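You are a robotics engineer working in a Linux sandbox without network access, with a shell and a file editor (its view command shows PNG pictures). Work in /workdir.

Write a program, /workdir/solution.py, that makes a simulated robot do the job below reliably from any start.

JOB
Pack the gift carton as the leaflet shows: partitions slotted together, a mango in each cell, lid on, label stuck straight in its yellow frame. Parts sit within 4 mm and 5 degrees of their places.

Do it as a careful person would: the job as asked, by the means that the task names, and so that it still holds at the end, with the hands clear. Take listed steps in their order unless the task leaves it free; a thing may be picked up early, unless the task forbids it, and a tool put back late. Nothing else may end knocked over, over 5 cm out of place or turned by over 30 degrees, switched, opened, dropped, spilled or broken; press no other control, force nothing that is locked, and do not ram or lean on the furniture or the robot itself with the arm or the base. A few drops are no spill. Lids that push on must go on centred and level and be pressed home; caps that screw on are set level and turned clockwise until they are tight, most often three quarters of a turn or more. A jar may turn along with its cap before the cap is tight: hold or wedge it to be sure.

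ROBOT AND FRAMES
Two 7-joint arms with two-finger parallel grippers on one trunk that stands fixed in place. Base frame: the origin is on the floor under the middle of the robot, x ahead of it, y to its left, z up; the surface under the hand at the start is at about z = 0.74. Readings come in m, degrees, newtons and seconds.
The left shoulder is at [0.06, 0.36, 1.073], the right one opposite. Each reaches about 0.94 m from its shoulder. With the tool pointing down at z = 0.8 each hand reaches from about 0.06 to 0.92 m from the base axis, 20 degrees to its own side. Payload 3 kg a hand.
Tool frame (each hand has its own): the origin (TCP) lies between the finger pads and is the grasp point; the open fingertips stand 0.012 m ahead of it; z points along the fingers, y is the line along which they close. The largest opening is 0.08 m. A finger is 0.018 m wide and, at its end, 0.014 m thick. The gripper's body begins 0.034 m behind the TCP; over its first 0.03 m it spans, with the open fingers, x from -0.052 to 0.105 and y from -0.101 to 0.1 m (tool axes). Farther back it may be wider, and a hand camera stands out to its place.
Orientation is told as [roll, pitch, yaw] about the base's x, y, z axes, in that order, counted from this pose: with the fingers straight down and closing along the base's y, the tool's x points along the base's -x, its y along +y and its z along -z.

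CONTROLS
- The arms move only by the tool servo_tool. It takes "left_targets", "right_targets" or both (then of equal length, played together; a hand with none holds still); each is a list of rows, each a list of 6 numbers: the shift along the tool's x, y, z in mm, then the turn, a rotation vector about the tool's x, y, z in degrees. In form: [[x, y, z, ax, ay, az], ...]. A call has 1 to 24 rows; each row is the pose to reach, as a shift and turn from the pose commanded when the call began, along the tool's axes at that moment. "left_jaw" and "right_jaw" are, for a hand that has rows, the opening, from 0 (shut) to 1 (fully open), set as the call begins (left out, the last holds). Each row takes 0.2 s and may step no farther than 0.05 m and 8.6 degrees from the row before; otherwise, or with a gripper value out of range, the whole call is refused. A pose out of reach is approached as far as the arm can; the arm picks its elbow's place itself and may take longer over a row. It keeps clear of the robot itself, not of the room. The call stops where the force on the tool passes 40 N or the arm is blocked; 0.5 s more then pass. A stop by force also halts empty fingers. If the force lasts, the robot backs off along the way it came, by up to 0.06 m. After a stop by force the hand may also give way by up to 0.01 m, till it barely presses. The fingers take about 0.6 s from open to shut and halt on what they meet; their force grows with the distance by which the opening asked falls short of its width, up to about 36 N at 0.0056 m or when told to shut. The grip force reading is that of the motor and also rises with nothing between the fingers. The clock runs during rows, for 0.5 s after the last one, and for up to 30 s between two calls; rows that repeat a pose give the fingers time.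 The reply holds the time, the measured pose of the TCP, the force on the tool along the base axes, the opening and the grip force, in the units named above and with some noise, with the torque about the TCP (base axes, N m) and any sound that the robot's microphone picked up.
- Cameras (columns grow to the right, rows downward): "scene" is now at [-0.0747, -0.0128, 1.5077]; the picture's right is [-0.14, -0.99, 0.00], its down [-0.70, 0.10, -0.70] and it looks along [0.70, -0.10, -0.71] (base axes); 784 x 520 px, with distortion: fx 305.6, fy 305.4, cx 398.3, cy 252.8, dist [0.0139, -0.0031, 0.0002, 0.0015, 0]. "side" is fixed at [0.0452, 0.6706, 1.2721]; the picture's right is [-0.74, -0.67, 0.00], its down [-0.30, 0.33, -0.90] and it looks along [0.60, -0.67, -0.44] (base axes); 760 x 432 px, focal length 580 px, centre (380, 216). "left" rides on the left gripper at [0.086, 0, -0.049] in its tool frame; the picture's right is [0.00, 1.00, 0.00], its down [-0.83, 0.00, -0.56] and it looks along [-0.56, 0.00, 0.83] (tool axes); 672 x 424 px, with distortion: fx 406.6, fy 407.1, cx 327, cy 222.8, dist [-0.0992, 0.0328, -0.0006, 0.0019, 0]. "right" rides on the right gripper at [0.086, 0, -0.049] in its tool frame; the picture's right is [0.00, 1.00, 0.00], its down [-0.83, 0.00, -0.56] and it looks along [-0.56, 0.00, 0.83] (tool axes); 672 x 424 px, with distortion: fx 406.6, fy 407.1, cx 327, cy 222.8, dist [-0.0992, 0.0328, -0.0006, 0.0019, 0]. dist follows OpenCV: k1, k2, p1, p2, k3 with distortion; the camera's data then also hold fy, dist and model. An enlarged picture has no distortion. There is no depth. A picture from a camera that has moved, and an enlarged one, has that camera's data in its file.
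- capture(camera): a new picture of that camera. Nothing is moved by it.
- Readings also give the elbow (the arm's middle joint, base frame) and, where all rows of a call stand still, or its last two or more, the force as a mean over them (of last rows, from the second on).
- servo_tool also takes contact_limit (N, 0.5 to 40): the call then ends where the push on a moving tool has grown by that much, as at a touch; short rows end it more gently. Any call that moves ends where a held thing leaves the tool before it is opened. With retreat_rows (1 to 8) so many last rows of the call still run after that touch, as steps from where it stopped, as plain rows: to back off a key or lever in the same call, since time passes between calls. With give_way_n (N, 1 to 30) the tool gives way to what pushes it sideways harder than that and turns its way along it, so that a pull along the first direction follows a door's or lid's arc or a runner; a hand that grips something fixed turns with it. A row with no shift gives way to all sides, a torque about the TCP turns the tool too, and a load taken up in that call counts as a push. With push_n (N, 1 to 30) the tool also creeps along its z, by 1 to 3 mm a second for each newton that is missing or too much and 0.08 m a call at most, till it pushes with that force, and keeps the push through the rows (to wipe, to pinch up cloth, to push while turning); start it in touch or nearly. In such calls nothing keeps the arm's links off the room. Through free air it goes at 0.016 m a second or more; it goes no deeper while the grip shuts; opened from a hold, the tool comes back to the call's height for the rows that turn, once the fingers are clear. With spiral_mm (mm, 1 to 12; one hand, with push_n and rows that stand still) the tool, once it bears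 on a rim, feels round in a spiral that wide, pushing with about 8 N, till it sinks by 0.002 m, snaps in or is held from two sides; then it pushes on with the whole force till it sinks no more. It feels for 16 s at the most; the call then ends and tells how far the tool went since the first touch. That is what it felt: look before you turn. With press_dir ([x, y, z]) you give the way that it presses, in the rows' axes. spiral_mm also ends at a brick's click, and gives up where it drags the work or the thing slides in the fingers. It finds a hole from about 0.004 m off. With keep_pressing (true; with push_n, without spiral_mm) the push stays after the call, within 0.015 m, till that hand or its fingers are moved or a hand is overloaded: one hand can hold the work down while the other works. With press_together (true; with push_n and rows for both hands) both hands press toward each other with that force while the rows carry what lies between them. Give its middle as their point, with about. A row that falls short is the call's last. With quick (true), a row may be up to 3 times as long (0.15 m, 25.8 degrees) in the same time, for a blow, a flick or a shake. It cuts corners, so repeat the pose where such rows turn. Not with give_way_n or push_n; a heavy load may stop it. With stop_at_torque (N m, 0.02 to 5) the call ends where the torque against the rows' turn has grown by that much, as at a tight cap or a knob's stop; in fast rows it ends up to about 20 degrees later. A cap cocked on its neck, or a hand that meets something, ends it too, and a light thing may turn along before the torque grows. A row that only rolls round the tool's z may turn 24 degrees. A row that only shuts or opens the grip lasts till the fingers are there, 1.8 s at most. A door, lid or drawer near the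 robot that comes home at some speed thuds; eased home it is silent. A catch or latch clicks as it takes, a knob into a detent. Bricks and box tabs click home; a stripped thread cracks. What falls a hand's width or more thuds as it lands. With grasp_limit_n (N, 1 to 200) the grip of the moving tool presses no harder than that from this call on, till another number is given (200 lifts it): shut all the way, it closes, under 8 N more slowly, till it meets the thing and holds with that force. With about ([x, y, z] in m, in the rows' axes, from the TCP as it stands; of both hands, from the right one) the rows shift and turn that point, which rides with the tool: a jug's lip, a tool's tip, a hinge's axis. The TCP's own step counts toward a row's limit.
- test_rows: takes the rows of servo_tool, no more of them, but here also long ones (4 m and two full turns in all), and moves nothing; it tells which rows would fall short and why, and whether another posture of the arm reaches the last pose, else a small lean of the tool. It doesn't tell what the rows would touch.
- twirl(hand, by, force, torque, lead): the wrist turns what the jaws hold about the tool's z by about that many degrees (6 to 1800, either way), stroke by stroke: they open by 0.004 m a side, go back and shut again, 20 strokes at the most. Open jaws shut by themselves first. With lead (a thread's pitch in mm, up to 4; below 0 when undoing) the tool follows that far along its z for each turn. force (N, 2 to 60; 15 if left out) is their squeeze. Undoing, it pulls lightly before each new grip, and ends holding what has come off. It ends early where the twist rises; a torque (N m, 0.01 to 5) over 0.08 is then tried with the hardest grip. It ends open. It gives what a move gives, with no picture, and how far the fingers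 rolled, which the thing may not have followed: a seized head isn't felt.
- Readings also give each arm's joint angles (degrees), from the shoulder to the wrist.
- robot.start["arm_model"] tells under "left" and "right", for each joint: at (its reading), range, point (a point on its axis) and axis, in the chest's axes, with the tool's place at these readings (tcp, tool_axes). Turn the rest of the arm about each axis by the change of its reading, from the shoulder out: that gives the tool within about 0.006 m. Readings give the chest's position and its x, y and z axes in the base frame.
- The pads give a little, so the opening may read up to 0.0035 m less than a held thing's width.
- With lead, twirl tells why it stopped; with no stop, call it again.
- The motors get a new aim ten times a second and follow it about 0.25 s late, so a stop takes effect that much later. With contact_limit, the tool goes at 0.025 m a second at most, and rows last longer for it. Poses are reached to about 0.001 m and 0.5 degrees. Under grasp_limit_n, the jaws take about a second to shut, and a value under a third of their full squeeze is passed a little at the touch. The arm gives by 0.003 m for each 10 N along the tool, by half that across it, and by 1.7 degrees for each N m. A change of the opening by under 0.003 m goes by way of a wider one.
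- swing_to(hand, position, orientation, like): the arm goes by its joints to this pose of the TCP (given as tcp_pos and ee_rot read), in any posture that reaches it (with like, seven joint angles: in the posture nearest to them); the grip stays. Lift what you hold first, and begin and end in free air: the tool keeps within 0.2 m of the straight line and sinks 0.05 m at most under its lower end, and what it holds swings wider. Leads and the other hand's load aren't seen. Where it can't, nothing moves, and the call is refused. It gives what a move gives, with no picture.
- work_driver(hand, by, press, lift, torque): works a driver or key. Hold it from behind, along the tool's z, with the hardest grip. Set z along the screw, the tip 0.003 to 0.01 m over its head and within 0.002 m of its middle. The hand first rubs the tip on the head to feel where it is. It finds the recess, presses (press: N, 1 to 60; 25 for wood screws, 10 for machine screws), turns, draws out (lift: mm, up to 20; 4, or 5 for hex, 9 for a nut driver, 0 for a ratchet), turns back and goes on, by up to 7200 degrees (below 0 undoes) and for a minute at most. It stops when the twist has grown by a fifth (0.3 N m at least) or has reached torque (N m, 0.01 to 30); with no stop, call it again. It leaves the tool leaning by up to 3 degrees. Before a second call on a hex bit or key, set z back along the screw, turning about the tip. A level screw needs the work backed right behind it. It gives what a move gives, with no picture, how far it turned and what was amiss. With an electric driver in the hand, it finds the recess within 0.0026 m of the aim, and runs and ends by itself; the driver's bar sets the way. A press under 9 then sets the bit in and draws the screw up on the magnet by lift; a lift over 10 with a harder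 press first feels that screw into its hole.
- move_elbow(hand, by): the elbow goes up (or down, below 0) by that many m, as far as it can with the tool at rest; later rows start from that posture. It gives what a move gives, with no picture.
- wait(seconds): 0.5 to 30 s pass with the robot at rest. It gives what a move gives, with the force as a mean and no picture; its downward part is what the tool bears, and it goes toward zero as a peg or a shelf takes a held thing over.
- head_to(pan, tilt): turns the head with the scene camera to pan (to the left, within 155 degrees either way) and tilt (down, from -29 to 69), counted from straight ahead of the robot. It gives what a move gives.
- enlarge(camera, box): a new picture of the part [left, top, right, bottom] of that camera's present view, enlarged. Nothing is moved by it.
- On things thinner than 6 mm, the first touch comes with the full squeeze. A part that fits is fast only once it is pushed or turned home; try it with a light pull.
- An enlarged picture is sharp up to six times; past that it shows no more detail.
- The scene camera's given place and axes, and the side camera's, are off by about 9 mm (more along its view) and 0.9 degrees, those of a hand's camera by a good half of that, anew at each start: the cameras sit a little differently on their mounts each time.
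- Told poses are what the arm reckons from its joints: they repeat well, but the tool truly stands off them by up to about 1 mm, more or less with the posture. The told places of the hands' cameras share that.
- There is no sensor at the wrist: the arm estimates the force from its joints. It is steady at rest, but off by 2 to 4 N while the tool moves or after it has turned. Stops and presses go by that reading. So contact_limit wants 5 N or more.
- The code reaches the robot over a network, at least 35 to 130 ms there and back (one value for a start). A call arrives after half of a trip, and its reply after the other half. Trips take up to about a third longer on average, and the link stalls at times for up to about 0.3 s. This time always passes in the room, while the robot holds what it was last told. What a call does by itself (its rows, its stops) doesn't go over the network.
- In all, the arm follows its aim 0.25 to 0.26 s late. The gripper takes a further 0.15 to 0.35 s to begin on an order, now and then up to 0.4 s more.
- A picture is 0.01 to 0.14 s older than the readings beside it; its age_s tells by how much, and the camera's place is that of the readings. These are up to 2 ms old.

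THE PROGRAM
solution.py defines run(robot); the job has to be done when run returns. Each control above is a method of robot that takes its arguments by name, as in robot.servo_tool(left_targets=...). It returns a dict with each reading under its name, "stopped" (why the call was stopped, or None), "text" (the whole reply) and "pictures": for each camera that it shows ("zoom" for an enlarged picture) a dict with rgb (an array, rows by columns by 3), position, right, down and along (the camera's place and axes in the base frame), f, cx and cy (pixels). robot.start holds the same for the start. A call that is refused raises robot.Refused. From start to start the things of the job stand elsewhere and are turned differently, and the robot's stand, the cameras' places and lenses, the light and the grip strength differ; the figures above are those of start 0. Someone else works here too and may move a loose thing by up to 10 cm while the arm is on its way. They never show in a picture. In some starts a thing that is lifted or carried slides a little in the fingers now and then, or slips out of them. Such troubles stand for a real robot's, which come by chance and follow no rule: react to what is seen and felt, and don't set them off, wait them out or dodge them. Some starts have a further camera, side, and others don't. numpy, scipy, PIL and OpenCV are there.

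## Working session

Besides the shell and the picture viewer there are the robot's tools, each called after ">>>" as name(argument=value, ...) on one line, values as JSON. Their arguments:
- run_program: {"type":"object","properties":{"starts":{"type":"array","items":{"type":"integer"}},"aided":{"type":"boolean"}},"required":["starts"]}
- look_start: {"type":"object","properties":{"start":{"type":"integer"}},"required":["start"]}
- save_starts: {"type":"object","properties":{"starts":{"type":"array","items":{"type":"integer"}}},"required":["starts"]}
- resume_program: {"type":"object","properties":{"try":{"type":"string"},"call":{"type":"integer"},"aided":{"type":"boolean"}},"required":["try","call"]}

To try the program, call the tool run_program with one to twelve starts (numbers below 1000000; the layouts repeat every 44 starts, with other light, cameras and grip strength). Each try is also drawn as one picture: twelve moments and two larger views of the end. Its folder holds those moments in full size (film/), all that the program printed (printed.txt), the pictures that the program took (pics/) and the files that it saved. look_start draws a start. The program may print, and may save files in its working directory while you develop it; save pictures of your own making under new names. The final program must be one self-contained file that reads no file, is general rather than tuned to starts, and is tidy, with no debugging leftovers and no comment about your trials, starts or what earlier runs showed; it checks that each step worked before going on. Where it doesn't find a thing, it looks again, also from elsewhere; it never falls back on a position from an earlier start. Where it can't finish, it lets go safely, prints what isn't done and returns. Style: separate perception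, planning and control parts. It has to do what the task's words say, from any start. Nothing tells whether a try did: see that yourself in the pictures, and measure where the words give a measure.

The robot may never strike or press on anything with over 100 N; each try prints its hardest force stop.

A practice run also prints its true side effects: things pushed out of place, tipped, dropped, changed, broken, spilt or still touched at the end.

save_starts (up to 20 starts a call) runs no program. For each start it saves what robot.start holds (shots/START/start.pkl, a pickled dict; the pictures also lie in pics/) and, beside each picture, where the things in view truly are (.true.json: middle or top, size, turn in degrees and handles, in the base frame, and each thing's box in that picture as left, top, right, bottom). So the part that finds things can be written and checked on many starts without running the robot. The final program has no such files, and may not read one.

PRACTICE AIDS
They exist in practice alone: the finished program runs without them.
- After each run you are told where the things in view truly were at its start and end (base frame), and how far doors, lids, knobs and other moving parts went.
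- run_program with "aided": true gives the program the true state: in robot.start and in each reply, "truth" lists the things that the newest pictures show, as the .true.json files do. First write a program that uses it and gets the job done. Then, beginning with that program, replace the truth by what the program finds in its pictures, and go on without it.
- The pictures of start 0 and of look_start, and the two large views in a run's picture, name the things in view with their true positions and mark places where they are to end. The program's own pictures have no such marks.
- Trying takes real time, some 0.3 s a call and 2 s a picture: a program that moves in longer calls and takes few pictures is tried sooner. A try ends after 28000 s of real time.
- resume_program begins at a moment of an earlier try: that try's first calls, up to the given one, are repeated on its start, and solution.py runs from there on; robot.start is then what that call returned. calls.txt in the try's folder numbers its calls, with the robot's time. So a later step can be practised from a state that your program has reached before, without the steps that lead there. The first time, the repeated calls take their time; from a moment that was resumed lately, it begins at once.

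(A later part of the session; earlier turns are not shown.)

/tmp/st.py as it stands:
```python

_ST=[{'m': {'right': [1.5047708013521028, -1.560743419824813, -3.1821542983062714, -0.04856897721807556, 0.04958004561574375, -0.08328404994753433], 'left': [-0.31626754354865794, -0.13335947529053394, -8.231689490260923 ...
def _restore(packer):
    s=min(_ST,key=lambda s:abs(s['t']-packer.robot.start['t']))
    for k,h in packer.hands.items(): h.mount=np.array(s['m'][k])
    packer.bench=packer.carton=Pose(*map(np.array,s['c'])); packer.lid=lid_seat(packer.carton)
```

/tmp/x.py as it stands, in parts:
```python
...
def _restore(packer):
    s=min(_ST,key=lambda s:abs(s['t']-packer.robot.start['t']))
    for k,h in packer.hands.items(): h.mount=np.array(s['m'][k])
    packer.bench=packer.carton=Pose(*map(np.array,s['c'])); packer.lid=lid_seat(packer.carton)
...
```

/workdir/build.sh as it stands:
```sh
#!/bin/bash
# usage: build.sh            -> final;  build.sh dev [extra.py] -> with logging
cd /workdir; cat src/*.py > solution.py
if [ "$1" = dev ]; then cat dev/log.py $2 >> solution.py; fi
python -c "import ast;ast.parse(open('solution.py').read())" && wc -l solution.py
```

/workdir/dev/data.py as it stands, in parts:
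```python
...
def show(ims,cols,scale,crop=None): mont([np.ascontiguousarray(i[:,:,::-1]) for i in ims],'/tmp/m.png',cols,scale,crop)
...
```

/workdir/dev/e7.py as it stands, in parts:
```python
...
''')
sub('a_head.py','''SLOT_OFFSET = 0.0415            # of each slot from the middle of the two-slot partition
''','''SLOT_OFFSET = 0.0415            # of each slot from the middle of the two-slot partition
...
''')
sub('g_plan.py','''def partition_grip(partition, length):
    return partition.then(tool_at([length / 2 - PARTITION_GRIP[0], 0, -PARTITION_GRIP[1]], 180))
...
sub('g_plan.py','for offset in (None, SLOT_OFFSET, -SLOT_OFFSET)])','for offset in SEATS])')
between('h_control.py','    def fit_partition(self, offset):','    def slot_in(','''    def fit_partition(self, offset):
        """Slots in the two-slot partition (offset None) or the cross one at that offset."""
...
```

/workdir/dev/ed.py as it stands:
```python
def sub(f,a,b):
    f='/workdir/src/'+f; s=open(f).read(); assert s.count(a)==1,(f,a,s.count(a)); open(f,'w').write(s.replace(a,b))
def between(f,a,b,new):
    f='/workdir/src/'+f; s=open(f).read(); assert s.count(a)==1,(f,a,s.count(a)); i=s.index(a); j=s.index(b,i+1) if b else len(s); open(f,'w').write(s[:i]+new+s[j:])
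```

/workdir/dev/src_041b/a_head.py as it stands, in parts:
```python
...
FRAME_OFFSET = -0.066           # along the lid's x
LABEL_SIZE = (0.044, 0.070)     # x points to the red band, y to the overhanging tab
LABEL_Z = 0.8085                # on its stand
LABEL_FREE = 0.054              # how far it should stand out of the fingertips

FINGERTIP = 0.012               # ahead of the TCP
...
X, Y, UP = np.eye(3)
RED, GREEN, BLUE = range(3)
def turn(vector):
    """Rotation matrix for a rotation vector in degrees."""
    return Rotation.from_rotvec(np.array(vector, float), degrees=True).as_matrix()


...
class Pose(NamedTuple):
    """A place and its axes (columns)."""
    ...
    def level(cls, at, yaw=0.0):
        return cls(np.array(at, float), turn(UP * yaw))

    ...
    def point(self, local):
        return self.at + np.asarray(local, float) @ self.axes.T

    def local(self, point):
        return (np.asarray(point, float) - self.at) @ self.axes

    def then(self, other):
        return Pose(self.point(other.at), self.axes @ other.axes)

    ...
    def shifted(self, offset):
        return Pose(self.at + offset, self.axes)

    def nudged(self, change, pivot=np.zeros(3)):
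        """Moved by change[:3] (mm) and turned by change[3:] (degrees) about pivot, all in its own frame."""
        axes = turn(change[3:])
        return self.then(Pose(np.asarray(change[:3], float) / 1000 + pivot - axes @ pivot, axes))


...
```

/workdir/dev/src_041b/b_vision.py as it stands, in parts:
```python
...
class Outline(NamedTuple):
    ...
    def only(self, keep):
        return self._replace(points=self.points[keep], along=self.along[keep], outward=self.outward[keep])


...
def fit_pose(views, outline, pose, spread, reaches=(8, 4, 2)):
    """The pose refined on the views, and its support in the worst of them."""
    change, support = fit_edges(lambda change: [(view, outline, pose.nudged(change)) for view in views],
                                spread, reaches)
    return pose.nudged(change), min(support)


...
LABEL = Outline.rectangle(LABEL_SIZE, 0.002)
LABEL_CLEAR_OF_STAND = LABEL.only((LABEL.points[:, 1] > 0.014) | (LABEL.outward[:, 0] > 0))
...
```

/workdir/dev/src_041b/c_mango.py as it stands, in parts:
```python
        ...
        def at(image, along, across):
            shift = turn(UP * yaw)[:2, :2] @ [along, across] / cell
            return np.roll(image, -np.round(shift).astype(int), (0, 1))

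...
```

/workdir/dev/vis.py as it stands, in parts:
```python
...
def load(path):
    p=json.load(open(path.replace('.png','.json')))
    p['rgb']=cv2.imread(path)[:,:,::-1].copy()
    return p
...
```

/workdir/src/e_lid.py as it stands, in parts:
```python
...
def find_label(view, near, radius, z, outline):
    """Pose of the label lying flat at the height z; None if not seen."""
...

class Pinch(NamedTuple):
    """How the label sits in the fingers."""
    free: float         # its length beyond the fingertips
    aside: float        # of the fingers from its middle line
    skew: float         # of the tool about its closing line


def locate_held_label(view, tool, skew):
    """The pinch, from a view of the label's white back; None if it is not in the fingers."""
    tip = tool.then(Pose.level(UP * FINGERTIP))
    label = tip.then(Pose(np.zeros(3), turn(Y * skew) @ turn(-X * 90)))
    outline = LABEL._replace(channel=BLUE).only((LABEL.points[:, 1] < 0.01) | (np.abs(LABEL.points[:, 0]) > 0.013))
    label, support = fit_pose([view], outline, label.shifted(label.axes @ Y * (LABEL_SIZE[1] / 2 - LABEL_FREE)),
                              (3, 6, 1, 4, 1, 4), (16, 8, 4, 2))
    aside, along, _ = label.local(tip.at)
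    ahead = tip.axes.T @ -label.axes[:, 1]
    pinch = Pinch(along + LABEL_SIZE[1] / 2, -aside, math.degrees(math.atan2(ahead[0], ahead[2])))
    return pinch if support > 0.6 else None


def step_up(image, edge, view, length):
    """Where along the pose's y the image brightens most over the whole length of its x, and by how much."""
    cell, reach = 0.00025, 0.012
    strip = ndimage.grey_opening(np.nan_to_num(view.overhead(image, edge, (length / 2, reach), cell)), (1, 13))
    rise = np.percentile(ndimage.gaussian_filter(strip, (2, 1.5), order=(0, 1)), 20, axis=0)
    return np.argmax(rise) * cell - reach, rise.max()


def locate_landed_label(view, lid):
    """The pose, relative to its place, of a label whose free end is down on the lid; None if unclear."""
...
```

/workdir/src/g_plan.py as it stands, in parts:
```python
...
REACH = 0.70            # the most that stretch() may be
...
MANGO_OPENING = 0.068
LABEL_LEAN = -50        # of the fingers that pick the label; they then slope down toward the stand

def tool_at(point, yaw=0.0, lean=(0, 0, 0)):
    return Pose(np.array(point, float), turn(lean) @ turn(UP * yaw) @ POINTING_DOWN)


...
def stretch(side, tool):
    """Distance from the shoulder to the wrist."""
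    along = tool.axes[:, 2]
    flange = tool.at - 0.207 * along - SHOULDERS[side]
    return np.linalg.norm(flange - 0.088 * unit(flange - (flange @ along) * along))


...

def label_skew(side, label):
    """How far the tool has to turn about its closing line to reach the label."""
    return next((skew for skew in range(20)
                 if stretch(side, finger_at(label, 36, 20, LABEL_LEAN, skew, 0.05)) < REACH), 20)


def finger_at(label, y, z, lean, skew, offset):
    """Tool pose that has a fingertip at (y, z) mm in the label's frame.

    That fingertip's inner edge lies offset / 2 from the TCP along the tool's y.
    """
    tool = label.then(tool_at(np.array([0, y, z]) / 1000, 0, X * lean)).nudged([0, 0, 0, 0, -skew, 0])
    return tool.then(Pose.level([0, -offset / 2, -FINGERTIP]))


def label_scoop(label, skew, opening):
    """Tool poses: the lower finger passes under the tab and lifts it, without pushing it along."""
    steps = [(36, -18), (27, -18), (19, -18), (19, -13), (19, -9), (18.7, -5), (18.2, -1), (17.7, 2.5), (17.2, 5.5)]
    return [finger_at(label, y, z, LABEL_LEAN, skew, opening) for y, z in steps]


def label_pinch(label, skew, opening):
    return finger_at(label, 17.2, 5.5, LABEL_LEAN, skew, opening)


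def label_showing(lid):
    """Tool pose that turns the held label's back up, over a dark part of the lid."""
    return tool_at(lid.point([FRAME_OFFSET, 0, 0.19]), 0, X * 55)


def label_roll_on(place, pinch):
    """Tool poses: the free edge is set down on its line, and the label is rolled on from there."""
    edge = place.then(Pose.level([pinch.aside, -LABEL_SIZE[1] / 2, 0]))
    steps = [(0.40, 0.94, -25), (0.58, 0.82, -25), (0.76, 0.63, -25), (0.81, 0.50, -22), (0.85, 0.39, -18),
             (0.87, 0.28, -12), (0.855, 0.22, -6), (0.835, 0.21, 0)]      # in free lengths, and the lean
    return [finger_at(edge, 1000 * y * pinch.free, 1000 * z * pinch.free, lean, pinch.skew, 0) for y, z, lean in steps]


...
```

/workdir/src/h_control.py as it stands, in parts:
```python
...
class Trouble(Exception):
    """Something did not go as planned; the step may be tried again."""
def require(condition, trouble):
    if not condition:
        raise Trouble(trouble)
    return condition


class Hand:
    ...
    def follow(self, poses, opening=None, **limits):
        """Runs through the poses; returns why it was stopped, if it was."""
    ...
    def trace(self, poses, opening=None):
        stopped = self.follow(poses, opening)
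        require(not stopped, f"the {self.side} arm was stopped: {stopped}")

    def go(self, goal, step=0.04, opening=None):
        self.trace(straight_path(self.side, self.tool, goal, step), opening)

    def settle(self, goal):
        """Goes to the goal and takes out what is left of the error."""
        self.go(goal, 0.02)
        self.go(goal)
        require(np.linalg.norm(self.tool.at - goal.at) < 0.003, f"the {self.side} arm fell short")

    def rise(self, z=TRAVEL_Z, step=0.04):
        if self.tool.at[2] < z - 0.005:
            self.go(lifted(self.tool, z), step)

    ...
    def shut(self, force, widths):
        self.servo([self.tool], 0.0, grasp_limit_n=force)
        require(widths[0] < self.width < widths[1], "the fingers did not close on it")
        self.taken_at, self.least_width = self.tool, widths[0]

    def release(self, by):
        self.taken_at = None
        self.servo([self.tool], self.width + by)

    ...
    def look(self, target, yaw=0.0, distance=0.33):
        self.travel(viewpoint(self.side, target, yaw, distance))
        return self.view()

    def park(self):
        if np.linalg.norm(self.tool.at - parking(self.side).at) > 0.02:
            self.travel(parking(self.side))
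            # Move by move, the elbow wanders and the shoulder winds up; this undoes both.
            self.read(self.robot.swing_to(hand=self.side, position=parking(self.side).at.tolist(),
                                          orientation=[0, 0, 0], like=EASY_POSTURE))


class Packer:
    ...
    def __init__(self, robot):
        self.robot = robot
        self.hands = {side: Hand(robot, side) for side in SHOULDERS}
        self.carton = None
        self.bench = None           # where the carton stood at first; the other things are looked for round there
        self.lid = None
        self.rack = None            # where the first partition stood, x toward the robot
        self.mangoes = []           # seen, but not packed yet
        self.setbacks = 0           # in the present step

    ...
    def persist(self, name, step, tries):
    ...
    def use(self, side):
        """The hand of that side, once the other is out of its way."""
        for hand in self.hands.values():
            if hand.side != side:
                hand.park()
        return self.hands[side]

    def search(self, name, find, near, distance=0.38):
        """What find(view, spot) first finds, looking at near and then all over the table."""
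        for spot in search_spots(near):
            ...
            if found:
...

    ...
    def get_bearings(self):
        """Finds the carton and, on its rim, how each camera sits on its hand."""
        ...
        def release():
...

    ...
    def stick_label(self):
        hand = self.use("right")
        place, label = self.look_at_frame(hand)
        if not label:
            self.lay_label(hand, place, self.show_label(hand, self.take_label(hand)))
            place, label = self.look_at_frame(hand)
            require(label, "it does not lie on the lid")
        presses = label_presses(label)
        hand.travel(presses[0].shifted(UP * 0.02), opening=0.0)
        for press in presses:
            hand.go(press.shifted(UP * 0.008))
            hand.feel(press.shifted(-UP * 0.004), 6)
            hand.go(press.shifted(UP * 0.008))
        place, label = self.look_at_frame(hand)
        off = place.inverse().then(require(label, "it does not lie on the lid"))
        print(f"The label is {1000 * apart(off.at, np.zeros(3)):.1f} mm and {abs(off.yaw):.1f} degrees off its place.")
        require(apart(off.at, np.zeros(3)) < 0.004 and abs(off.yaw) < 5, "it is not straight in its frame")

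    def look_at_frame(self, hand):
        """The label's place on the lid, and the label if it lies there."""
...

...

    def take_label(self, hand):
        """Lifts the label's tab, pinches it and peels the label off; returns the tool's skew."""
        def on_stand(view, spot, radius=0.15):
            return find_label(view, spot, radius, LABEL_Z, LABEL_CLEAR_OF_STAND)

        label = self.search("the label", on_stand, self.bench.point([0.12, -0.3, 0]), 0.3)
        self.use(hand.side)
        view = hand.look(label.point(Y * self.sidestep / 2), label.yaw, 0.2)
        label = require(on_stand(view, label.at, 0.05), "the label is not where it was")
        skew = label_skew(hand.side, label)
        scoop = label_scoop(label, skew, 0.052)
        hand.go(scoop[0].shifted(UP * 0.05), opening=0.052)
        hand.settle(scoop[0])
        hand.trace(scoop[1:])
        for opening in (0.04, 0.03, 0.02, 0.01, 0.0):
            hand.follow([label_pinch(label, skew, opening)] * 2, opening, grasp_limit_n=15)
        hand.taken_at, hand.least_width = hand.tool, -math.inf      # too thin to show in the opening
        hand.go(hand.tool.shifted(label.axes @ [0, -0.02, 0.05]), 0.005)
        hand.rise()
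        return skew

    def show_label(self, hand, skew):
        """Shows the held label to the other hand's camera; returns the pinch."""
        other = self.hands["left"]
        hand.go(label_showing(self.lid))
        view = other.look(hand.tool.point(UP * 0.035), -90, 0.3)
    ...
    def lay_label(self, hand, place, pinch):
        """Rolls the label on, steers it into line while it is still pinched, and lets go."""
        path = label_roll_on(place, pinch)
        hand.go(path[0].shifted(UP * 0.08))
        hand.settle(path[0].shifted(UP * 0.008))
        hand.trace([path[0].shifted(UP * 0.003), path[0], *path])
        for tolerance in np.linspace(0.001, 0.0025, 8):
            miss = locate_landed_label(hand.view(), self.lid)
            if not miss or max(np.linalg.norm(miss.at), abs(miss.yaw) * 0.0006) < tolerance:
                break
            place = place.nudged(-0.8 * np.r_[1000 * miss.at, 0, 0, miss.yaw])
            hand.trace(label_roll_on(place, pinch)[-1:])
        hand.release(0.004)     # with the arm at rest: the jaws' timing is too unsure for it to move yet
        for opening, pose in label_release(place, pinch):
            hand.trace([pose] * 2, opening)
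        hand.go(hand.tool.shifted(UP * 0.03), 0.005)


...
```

```bash
cd /workdir/dev; python - <<'E'
from ed import *
sub('a_head.py',"LABEL_FREE = 0.054              # how far it should stand out of the fingertips\n",
"LABEL_OVERHANGS = (0.027, -0.004)   # of the tab and of the other end, past the stand\n")
sub('a_head.py','''    def nudged(self, change''','''    def mirrored(self, sign):
        """With its y reversed if the sign is negative."""
        return Pose(self.at, self.axes * [1, np.sign(sign), 1])

    def nudged(self, change''')
between('e_lid.py','class Pinch(NamedTuple):','def step_up(','''class Pinch(NamedTuple):
    """How the label sits in the fingers."""
    end: int            # 1 if they hold the tab, -1 if the other end
    free: float         # its length beyond the fingertips
    aside: float        # of the fingers from its middle line
    skew: float         # of the tool about its closing line


def locate_held_label(view, tool, pinch):
    """The planned pinch put right, from a view of the label's white back or its front; None if it does not show."""
    tip = tool.then(Pose.level(UP * FINGERTIP))
    label = tip.then(Pose(np.zeros(3), turn(Y * pinch.skew) @ turn(-X * 90)))
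    outline = LABEL.only((LABEL.points[:, 1] < 0.01) | (np.abs(LABEL.points[:, 0]) > 0.013))
    label, support = fit_pose([view], outline._replace(channel=BLUE if pinch.end > 0 else RED),
                              label.then(Pose.level(Y * (LABEL_SIZE[1] / 2 - pinch.free))),
                              (3, 6, 1, 4, 1, 4), (16, 8, 4, 2))
    aside, along, _ = label.local(tip.at)
    ahead = tip.axes.T @ -label.axes[:, 1]
    pinch = Pinch(pinch.end, along + LABEL_SIZE[1] / 2, -aside, math.degrees(math.atan2(ahead[0], ahead[2])))
    return pinch if support > 0.6 else None


''')
between('g_plan.py','def label_skew(','def label_showing(','''def finger_at(label, y, z, lean, skew, offset):
    """Tool pose that has a fingertip at (y, z) mm in the label's frame, which may be a mirrored one.

    That fingertip's inner edge lies offset / 2 from the TCP along the tool's y.
    """
    tool = label.then(tool_at(np.array([0, y, z]) / 1000, 0, X * lean)).nudged([0, 0, 0, 0, -skew, 0])
    return tool.then(Pose.level([0, -offset / 2, -FINGERTIP])).mirrored(np.linalg.det(label.axes))


def plan_pinch(side, label, slid):
    """At the end that hangs over more, once the label has slid that far along its stand; skewed to be in reach."""
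    overhang, end = max((LABEL_OVERHANGS[0] + slid, 1), (LABEL_OVERHANGS[1] - slid, -1))
    skew = next((skew for skew in range(20)
                 if stretch(side, finger_at(label.mirrored(end), 36, 20, LABEL_LEAN, skew, 0.05)) < REACH), 20)
    return Pinch(end, LABEL_SIZE[1] - LABEL_DEPTH * min(1.0, overhang / LABEL_OVERHANGS[0]), 0.0, skew)


def label_scoop(label, pinch, opening):
    """Tool poses: the lower finger passes under the end and lifts it, without pushing it along."""
    steps = [(-1, -16), (8, -16), (16, -16), (16, -13), (16, -9), (16.3, -5), (16.8, -1), (17.3, 2.5), (17.8, 5.5)]
    size = (LABEL_SIZE[1] - pinch.free) / LABEL_DEPTH
    return [finger_at(label.mirrored(pinch.end), 500 * LABEL_SIZE[1] - size * inset, size * z, LABEL_LEAN, pinch.skew,
                      opening) for inset, z in steps]


''')
sub('g_plan.py',"LABEL_LEAN = -50 ","LABEL_DEPTH = 0.016     # of the tab between the fingers\nLABEL_OPENINGS = (0.03, 0.025, 0.02, 0.015, 0.01, 0.0)     # small steps, as the jaws and the arm are never in time\nLABEL_LEAN = -50 ")
sub('g_plan.py','''"""Tool pose that turns the held label's back up,''','''"""Tool pose that turns a face of the held label up,''')
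sub('h_control.py',"        self.mangoes = []           # seen,","        self.stand = None           # where the label lay at first\n        self.mangoes = []           # seen,")
between('h_control.py','    def take_label(self, hand):','        path = label_roll_on(place, pinch)','''    def look_at_stand(self, hand, near):
        """The label, if it lies on its stand there."""
        view = hand.look(near.point(Y * self.sidestep / 2), near.yaw, 0.2)
        return find_label(view, near.at, 0.06, LABEL_Z, LABEL_CLEAR_OF_STAND)

    def take_label(self, hand):
        """Lifts an end of the label, pinches it and peels the label off; returns the pinch."""
        near = self.stand or self.search(
            "the label", lambda view, spot: find_label(view, spot, 0.15, LABEL_Z, LABEL_CLEAR_OF_STAND),
            self.bench.point([0.12, -0.3, 0]), 0.3)
        label = require(self.look_at_stand(self.use(hand.side), near), "the label is not on its stand")
        self.stand = self.stand or label
        pinch = plan_pinch(hand.side, label, self.stand.local(label.at)[1])
        scoop = label_scoop(label, pinch, LABEL_OPENINGS[0])
        hand.go(scoop[0].shifted(UP * 0.05), opening=LABEL_OPENINGS[0])
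        hand.settle(scoop[0])
        hand.trace(scoop[1:])
        for opening in LABEL_OPENINGS[1:]:
            stopped = hand.follow(label_scoop(label, pinch, opening)[-1:] * 2, opening, grasp_limit_n=15)
            require(not stopped, "the fingers met the stand")
        hand.go(hand.tool.shifted(label.axes @ [0, -0.02 * pinch.end, 0.05]), 0.005)
        hand.rise()
        seen = self.show_label(hand, pinch)
        require(seen or not self.look_at_stand(hand, self.stand), "it stayed on its stand")
        return seen or pinch

    def show_label(self, hand, pinch):
        """Shows the held label to the other hand's camera; returns the pinch as seen, or None."""
        other = self.hands["left"]
        hand.go(label_showing(self.lid))
        view = other.look(hand.tool.point(UP * 0.035), -90, 0.3)
        other.park()
        return locate_held_label(view, hand.tool, pinch)

    def lay_label(self, hand, pinch):
        """Rolls the label on, steers it into line while it is still pinched, and lets go."""
        lid = self.lid.mirrored(pinch.end)
        place = lid.then(Pose.level(FRAME_OFFSET * X))
''')
sub('h_control.py',"miss = locate_landed_label(hand.view(), self.lid)","miss = locate_landed_label(hand.view(), lid)")
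sub('h_control.py',"self.lay_label(hand, place, self.show_label(hand, self.take_label(hand)))","self.lay_label(hand, self.take_label(hand))")
E
sed -n '/# ---- the label/,$p' ../src/h_control.py | head -32
```

```text
    # ---- the label ----

    def stick_label(self):
        hand = self.use("right")
        place, label = self.look_at_frame(hand)
        if not label:
            self.lay_label(hand, self.take_label(hand))
            place, label = self.look_at_frame(hand)
            require(label, "it does not lie on the lid")
        presses = label_presses(label)
        hand.travel(presses[0].shifted(UP * 0.02), opening=0.0)
        for press in presses:
            hand.go(press.shifted(UP * 0.008))
            hand.feel(press.shifted(-UP * 0.004), 6)
            hand.go(press.shifted(UP * 0.008))
        place, label = self.look_at_frame(hand)
        off = place.inverse().then(require(label, "it does not lie on the lid"))
        print(f"The label is {1000 * apart(off.at, np.zeros(3)):.1f} mm and {abs(off.yaw):.1f} degrees off its place.")
        require(apart(off.at, np.zeros(3)) < 0.004 and abs(off.yaw) < 5, "it is not straight in its frame")

    def look_at_frame(self, hand):
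        """The label's place on the lid, and the label if it lies there."""
        view = hand.look(self.lid.point([FRAME_OFFSET, self.sidestep, 0]), self.lid.yaw, 0.2)
        self.follow_lid(view)
        place = self.lid.then(Pose.level(FRAME_OFFSET * X))
        return place, find_label(view, place.at, 0.04, CLOSED_Z + 0.0005, LABEL)

    def follow_lid(self, view):
        """Brings the closed lid's pose up to date."""
        lid, support = fit_pose([view], FRAME, level_at(self.lid, CLOSED_Z), ON_LEVEL, (16, 8, 4, 2))
        if support < 0.5:
            lid = require(find_lid(view, self.lid.at, 0.15, CLOSED_Z), "the frame does not show")
```

```bash
cd /workdir/dev; python - <<'E'
from ed import *
sub('h_control.py','''        hand.go(hand.tool.shifted(label.axes @ [0, -0.02 * pinch.end, 0.05]), 0.005)
        hand.rise()
        seen = self.show_label(hand, pinch)
        require(seen or not self.look_at_stand(hand, self.stand), "it stayed on its stand")
        return seen or pinch
''','''        hand.taken_at, hand.least_width = hand.tool, -math.inf      # too thin to show in the opening
        hand.go(hand.tool.shifted(label.axes @ [0, -0.02 * pinch.end, 0.05]), 0.005)
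        hand.rise()
        seen = self.show_label(hand, pinch)
        if not seen and self.look_at_stand(hand, self.stand):
            hand.release(0.012)
            raise Trouble("it stayed on its stand")
        return seen or pinch
''')
sub('h_control.py','''        lid = self.lid.mirrored(pinch.end)
        place = lid.then(Pose.level(FRAME_OFFSET * X))
''','''        place = self.look_at_frame(hand)[0].mirrored(pinch.end)
''')
sub('h_control.py',"miss = locate_landed_label(hand.view(), lid)","miss = locate_landed_label(hand.view(), self.lid.mirrored(pinch.end))")
E
cd ..; cat > dev/r_lab2.py <<'E'
def _watch(packer):
    global locate_landed_label, locate_held_label
    L, H = locate_landed_label, locate_held_label
    def locate_landed_label(*a):
        m = L(*a); print('miss', m and ((m.at[:2]*1000).round(1).tolist(), round(m.yaw, 1)), end=' '); return m
    def locate_held_label(*a):
        p = H(*a); print('pinch', a[2].end, round(a[2].free*1000), a[2].skew, p and np.round([p.free*1000, p.aside*1000, p.skew], 1)); return p
def _main(packer):
    _restore(packer); _watch(packer)
    packer.stand = Pose.level([.7974, -.2606, LABEL_Z], 0.3)
    packer.persist("label", packer.stick_label, 2)
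E
cat /tmp/st.py dev/r_lab2.py > /tmp/x.py; ./build.sh dev /tmp/x.py
```

```text
1956 solution.py
```

>>> resume_program(try="042_start102", call=288, aided=true)

```text
start 102: the program ran to its end; ended at 548 s after 72 calls; force stops 0; side effects: none; picture: runs/049_start102/film.png
truly, at the start (base frame, m): two-slot partition middle [0.645, 0.205, 0.774], turned 0.0 degrees; one-slot partition middle [0.645, 0.24, 0.774], turned 0.0 degrees; one-slot partition middle [0.645, 0.275, 0.774], turned 0.0 degrees; gift mango middle [0.535, 0.345, 0.773], turned 2.0 degrees; gift mango middle [0.536, 0.444, 0.773], turned 175.0 degrees; gift mango middle [0.65, 0.352, 0.772], turned -4.0 degrees; gift mango middle [0.653, 0.435, 0.773], turned 1.0 degrees; gift mango middle [0.771, 0.355, 0.773], turned -178.0 degrees; gift mango middle [0.77, 0.436, 0.773], turned -4.0 degrees; carton lid middle [0.64, -0.338, 0.774], turned -3.0 degrees; class label middle [0.797, -0.26, 0.808], turned -90.0 degrees; gift carton middle [0.645, 0.04, 0.779], turned -90.0 degrees; gift carton board middle [0.645, 0.04, 0.774], turned -90.0 degrees; folded orange t-shirt middle [0.643, 0.658, 0.769], turned -89.0 degrees; folded orange t-shirt middle [0.637, 0.663, 0.75], turned -91.0 degrees
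truly, at the end (base frame, m): carton lid middle [0.644, 0.04, 0.81], turned -91.0 degrees; class label middle [0.577, 0.04, 0.813], turned -90.0 degrees; gift carton middle [0.643, 0.04, 0.779], turned -91.0 degrees; gift carton board middle [0.645, 0.04, 0.774], turned -90.0 degrees; folded orange t-shirt middle [0.643, 0.658, 0.769], turned -89.0 degrees; gift carton leaflet middle [0.935, 0.04, 0.873], turned -90.0 degrees; folded orange t-shirt middle [0.637, 0.663, 0.75], turned -91.0 degrees
pinch -1 58 0 [57.5 -1.  -0.2]
miss ([-0.3, 2.1], 0.5) miss ([-1.4, 0.5], -0.5) miss ([-1.8, 0.3], 0.5) miss ([-0.9, 0.4], -1.0) The label is 1.2 mm and 0.2 degrees off its place.
```

```bash
cd /workdir; cat > dev/r_pick.py <<'E'
def _main(packer):
    import os
    _restore(packer); hand = packer.hands['right']; rng = np.random.default_rng(list(os.urandom(4)))
    def truth():
        r = packer.robot.log[-1][1]; t = [t for t in r['truth'] if 'label' in t['name']][0]; return np.array(t['centre']), t['tilt']
    near = Pose.level(packer.bench.point([0.152, -0.3, 0]) * [1, 1, 0] + UP * LABEL_Z)
    stand = packer.look_at_stand(hand, near)
    for k in range(_N):
        openings = _OPEN[k % len(_OPEN)]
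        label = packer.look_at_stand(hand, stand)
        if not label: print('lost'); return
        slid = stand.local(label.at)[1]
        err = rng.normal(size=3) * [0.001, 0.001, 0.001]
        pinch = plan_pinch('right', label, slid); aim = label.shifted(err)
        scoop = label_scoop(aim, pinch, openings[0])
        hand.go(scoop[0].shifted(UP * 0.05), opening=openings[0]); hand.settle(scoop[0]); hand.trace(scoop[1:])
        ys = [truth()[0][1]]
        for opening in openings[1:]:
            hand.follow(label_scoop(aim, pinch, opening)[-1:] * 2, opening, grasp_limit_n=15); ys.append(truth()[0][1])
        hand.go(hand.tool.shifted(label.axes @ [0, -0.02 * pinch.end, 0.05]), 0.005)
        c, tilt = truth(); free = hand.tool.local(c)[2] - FINGERTIP + 0.035; ok = c[2] > 0.83
        print(k, openings[0], f'slid {slid*1000:.0f} end {pinch.end} skew {pinch.skew}', ((np.array(ys) - label.at[1]) * 1000).round().astype(int), f'free {free*1000:.0f}' if ok else 'FAILED')
        if not ok: hand.release(.02); continue
        goal = (stand if pinch.end > 0 else label).shifted(Y * pinch.end * (free - pinch.free))
        back = label_scoop(goal, pinch, 0.0)[-1]
        hand.go(back.shifted(label.axes @ [0, -0.02 * pinch.end, 0.05])); hand.go(back, 0.005); hand.release(0.004)
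        for opening in (0.01, 0.015, 0.02, 0.025, 0.03): hand.follow(label_scoop(goal, pinch, opening)[-1:] * 2, opening)
        hand.trace(label_scoop(goal, pinch, 0.03)[::-1]); hand.rise()
_N = 12; _OPEN = [LABEL_OPENINGS]
E
cat /tmp/st.py dev/r_pick.py > /tmp/x.py; ./build.sh dev /tmp/x.py
```

```text
1974 solution.py
```

>>> resume_program(try="042_start102", call=250, aided=true)

```text
start 102: the program ran to its end; ended at 469 s after 53 calls; force stops 0; side effects: carton label is still touched; picture: runs/050_start102/film.png
truly, at the start (base frame, m): two-slot partition middle [0.645, 0.205, 0.774], turned 0.0 degrees; one-slot partition middle [0.645, 0.24, 0.774], turned 0.0 degrees; one-slot partition middle [0.645, 0.275, 0.774], turned 0.0 degrees; gift mango middle [0.535, 0.345, 0.773], turned 2.0 degrees; gift mango middle [0.536, 0.444, 0.773], turned 175.0 degrees; gift mango middle [0.65, 0.352, 0.772], turned -4.0 degrees; gift mango middle [0.653, 0.435, 0.773], turned 1.0 degrees; gift mango middle [0.771, 0.355, 0.773], turned -178.0 degrees; gift mango middle [0.77, 0.436, 0.773], turned -4.0 degrees; carton lid middle [0.64, -0.338, 0.774], turned -3.0 degrees; class label middle [0.797, -0.26, 0.808], turned -90.0 degrees; gift carton middle [0.645, 0.04, 0.779], turned -90.0 degrees; gift carton board middle [0.645, 0.04, 0.774], turned -90.0 degrees; folded orange t-shirt middle [0.643, 0.658, 0.769], turned -89.0 degrees; folded orange t-shirt middle [0.637, 0.663, 0.75], turned -91.0 degrees
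truly, at the end (base frame, m): carton lid middle [0.642, 0.04, 0.81], turned -91.0 degrees; class label middle [0.782, -0.251, 0.889], turned -47.0 degrees; gift carton leaflet middle [0.935, 0.04, 0.873], turned -90.0 degrees; gift carton board middle [0.645, 0.04, 0.774], turned -90.0 degrees; gift carton middle [0.642, 0.04, 0.779], turned -91.0 degrees; folded orange t-shirt middle [0.643, 0.658, 0.769], turned -89.0 degrees; folded orange t-shirt middle [0.637, 0.663, 0.75], turned -91.0 degrees
0 0.03 slid -0 end 1 skew 3 [-1 -1 -1 -2 -2 -1] free 53
1 0.03 slid -5 end 1 skew 2 [ 0 -2 -1 -2 -1  0] free 52
lost
```

```bash
cd /workdir; cat > dev/r_pick.py <<'E'
def _main(packer):
    import os, time
    _restore(packer); hand = packer.hands['right']; rng = np.random.default_rng(list(os.urandom(4)))
    def truth():
        r = packer.robot.log[-1][1]; t = [t for t in r['truth'] if 'label' in t['name']][0]; return np.array(t['centre']), t['tilt']
    near = Pose.level(packer.bench.point([0.152, -0.3, 0]) * [1, 1, 0] + UP * LABEL_Z)
    label = packer.look_at_stand(hand, near); pinch = plan_pinch('right', label, 0)
    for openings, n in ((LABEL_OPENINGS[:-1], 16), ((0.052, 0.04, 0.03, 0.02, 0.01), 16)):
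        for k in range(n):
            aim = label.shifted(rng.normal(size=3) * 0.001)
            scoop = label_scoop(aim, pinch, openings[0])
            hand.go(scoop[0].shifted(UP * 0.05), opening=openings[0]); hand.settle(scoop[0]); hand.trace(scoop[1:])
            ys = [truth()[0][1]]
            for opening in openings[1:]:
                hand.follow(label_scoop(aim, pinch, opening)[-1:] * 2, opening, grasp_limit_n=15); ys.append(truth()[0][1])
            for opening in (0.015, 0.02, 0.025, 0.03): hand.follow(label_scoop(aim, pinch, opening)[-1:] * 2, opening)
            hand.trace(label_scoop(aim, pinch, 0.03)[::-1]); c = truth()[0]; ys.append(c[1])
            print(((np.array(ys) - label.at[1]) * 1000).round().astype(int), end=' ')
            if abs(c[1] - label.at[1]) > .006 or c[2] > .811: print('moved', c); return
        print()
E
cat /tmp/st.py dev/r_pick.py > /tmp/x.py; ./build.sh dev /tmp/x.py
```

```text
1965 solution.py
```

>>> resume_program(try="042_start102", call=250, aided=true)

```text
start 102: the program ran to its end; ended at 659 s after 186 calls; force stops 0; side effects: none; picture: runs/051_start102/film.png
truly, at the start (base frame, m): two-slot partition middle [0.645, 0.205, 0.774], turned 0.0 degrees; one-slot partition middle [0.645, 0.24, 0.774], turned 0.0 degrees; one-slot partition middle [0.645, 0.275, 0.774], turned 0.0 degrees; gift mango middle [0.535, 0.345, 0.773], turned 2.0 degrees; gift mango middle [0.536, 0.444, 0.773], turned 175.0 degrees; gift mango middle [0.65, 0.352, 0.772], turned -4.0 degrees; gift mango middle [0.653, 0.435, 0.773], turned 1.0 degrees; gift mango middle [0.771, 0.355, 0.773], turned -178.0 degrees; gift mango middle [0.77, 0.436, 0.773], turned -4.0 degrees; carton lid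 middle [0.64, -0.338, 0.774], turned -3.0 degrees; class label middle [0.797, -0.26, 0.808], turned -90.0 degrees; gift carton middle [0.645, 0.04, 0.779], turned -90.0 degrees; gift carton board middle [0.645, 0.04, 0.774], turned -90.0 degrees; folded orange t-shirt middle [0.643, 0.658, 0.769], turned -89.0 degrees; folded orange t-shirt middle [0.637, 0.663, 0.75], turned -91.0 degrees
truly, at the end (base frame, m): carton lid middle [0.642, 0.04, 0.81], turned -91.0 degrees; class label middle [0.796, -0.278, 0.808], turned -88.0 degrees; gift carton board middle [0.645, 0.04, 0.774], turned -90.0 degrees; gift carton leaflet middle [0.935, 0.04, 0.873], turned -90.0 degrees; gift carton middle [0.642, 0.04, 0.779], turned -91.0 degrees; folded orange t-shirt middle [0.643, 0.658, 0.769], turned -89.0 degrees; folded orange t-shirt middle [0.637, 0.663, 0.75], turned -91.0 degrees
[-3 -4 -6 -3 -5  1] [-1 -1 -1 -1 -1  1] [-1 -1 -4 -3 -4 -3] [-4 -4 -4 -4 -4 -3] [-4 -4 -5 -5 -5 -3] [-4 -4 -4 -4 -5 -3] [-4 -4 -4 -4 -4 -3] [-4 -4 -4 -4 -4 -3] [-4 -4 -4 -4 -4 -3] [-4 -5 -5 -5 -5 -4] [-5 -5 -5 -5 -5 -4] [-5 -5 -5 -5 -5 -4] [-5 -5 -5 -5 -5 -4] [ -5 -12 -17 -17 -17 -17] moved [ 0.796 -0.278  0.808]
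```

```bash
cd /workdir/dev; python - <<'E'
from ed import *
sub('g_plan.py',"LABEL_OPENINGS = (0.03, 0.025, 0.02, 0.015, 0.01, 0.0)     # small steps, as the jaws and the arm are never in time\n","LABEL_OPENING = 0.034\n")
between('g_plan.py','def label_scoop(','def label_showing(','''def label_scoop(label, pinch):
    """Tool poses: the lower finger passes under the end and lifts it till it lies along the pad."""
    steps = [(-1, -16), (8, -16), (16, -16), (16, -13), (16, -9), (16.3, -5), (16.8, -1), (17.1, 1)]
    size = (LABEL_SIZE[1] - pinch.free) / LABEL_DEPTH
    return [finger_at(label.mirrored(pinch.end), 500 * LABEL_SIZE[1] - size * inset, size * z, LABEL_LEAN, pinch.skew,
                      LABEL_OPENING) for inset, z in steps]


''')
between('h_control.py','        scoop = label_scoop(label, pinch, LABEL_OPENINGS[0])','        hand.taken_at, hand.least_width = hand.tool, -math.inf','''        scoop = label_scoop(label, pinch)
        hand.go(scoop[0].shifted(UP * 0.05), opening=LABEL_OPENING)
        hand.settle(scoop[0])
        hand.trace(scoop[1:])
        hand.shut(200, (-math.inf, 0.004))      # at one stroke, or it creeps off the pad; too thin to show in the opening
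''')
sub('h_control.py',"        hand.taken_at, hand.least_width = hand.tool, -math.inf      # too thin to show in the opening\n","")
sub('h_control.py',"        hand.shut(200, (-math.inf, 0.004))      # at one stroke, or it creeps off the pad; too thin to show in the opening\n",
"        # Shut at one stroke, or the label creeps off the pad. It is too thin to show in the opening.\n        hand.shut(200, (-math.inf, 0.004))\n")
E
cat > x_label.py <<'E'
def _watch(packer):
    global locate_landed_label, locate_held_label
    L, H = locate_landed_label, locate_held_label
    def locate_landed_label(*a):
        m = L(*a); print(m and (*(m.at[:2]*1000).round(1).tolist(), round(m.yaw, 1)), end=' '); return m
    def locate_held_label(*a):
        p = H(*a); print('pinch', a[2].end, a[2].skew, p and np.round([p.free*1000, p.aside*1000, p.skew], 1)); return p
def _main(packer):
    _watch(packer); packer.get_bearings()
    packer.persist("lid", packer.close_lid, 3)
    packer.persist("label", packer.stick_label, 2)
E
cd ..; ./build.sh dev dev/x_label.py; cd dev; python - <<'E'
from lib import *
for cx in (.645,.695):
    print(cx,[plan_pinch('right',Pose.level([cx+.152,cy-.3,LABEL_Z]),s).skew for s in (0,-.024) for cy in (-.16,-.11,-.06,-.01,.04)])
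import pickle
for s in range(40):
    fs=glob.glob(f'/workdir/shots/{s}/pics/*scene*.true.json')
    if fs:
        import json; T=json.load(open(fs[0])); T=T if isinstance(T,list) else T.get('things',T)
        print(s,[t['centre'][:2] if 'centre' in t else t for t in T if t['name']=='gift carton'],end='; ')
E
```

```text
1948 solution.py
0.645 [0, 0, 0, 0, 3, 3, 0, 0, 0, 0]
0.695 [3, 5, 7, 11, 16, 16, 11, 7, 5, 3]
0 [[0.645, -0.06]]; 1 [[0.645, -0.06]]; 2 [[0.645, -0.06]]; 3 [[0.645, -0.11]]; 4 [[0.645, -0.06]]; 5 [[0.695, -0.11]]; 6 [[0.645, -0.06]]; 7 [[0.695, -0.01]]; 8 [[0.645, -0.06]]; 9 [[0.645, -0.06]]; 10 [[0.695, -0.11]]; 11 [[0.645, -0.06]]; 12 [[0.695, -0.01]]; 13 [[0.645, -0.06]]; 14 [[0.645, 0.04]]; 15 [[0.645, -0.16]]; 16 [[0.695, -0.01]]; 17 [[0.645, -0.16]]; 18 [[0.695, -0.01]]; 19 [[0.645, -0.01]]; 20 [[0.645, -0.06]]; 21 [[0.695, -0.06]]; 22 [[0.695, -0.01]]; 23 [[0.695, -0.11]]; 24 [[0.695, 0.04]]; 25 [[0.645, -0.11]]; 26 [[0.695, -0.06]]; 27 [[0.645, -0.06]]; 28 [[0.645, -0.11]]; 29 [[0.695, 0.04]]; 30 [[0.695, -0.11]]; 31 [[0.645, -0.06]]; 32 [[0.645, -0.06]]; 33 [[0.645, -0.16]]; 34 [[0.645, -0.06]]; 35 [[0.645, -0.06]]; 36 [[0.645, 0.04]]; 37 [[0.645, 0.04]]; 38 [[0.645, -0.06]]; 39 [[0.695, -0.01]]; 
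```

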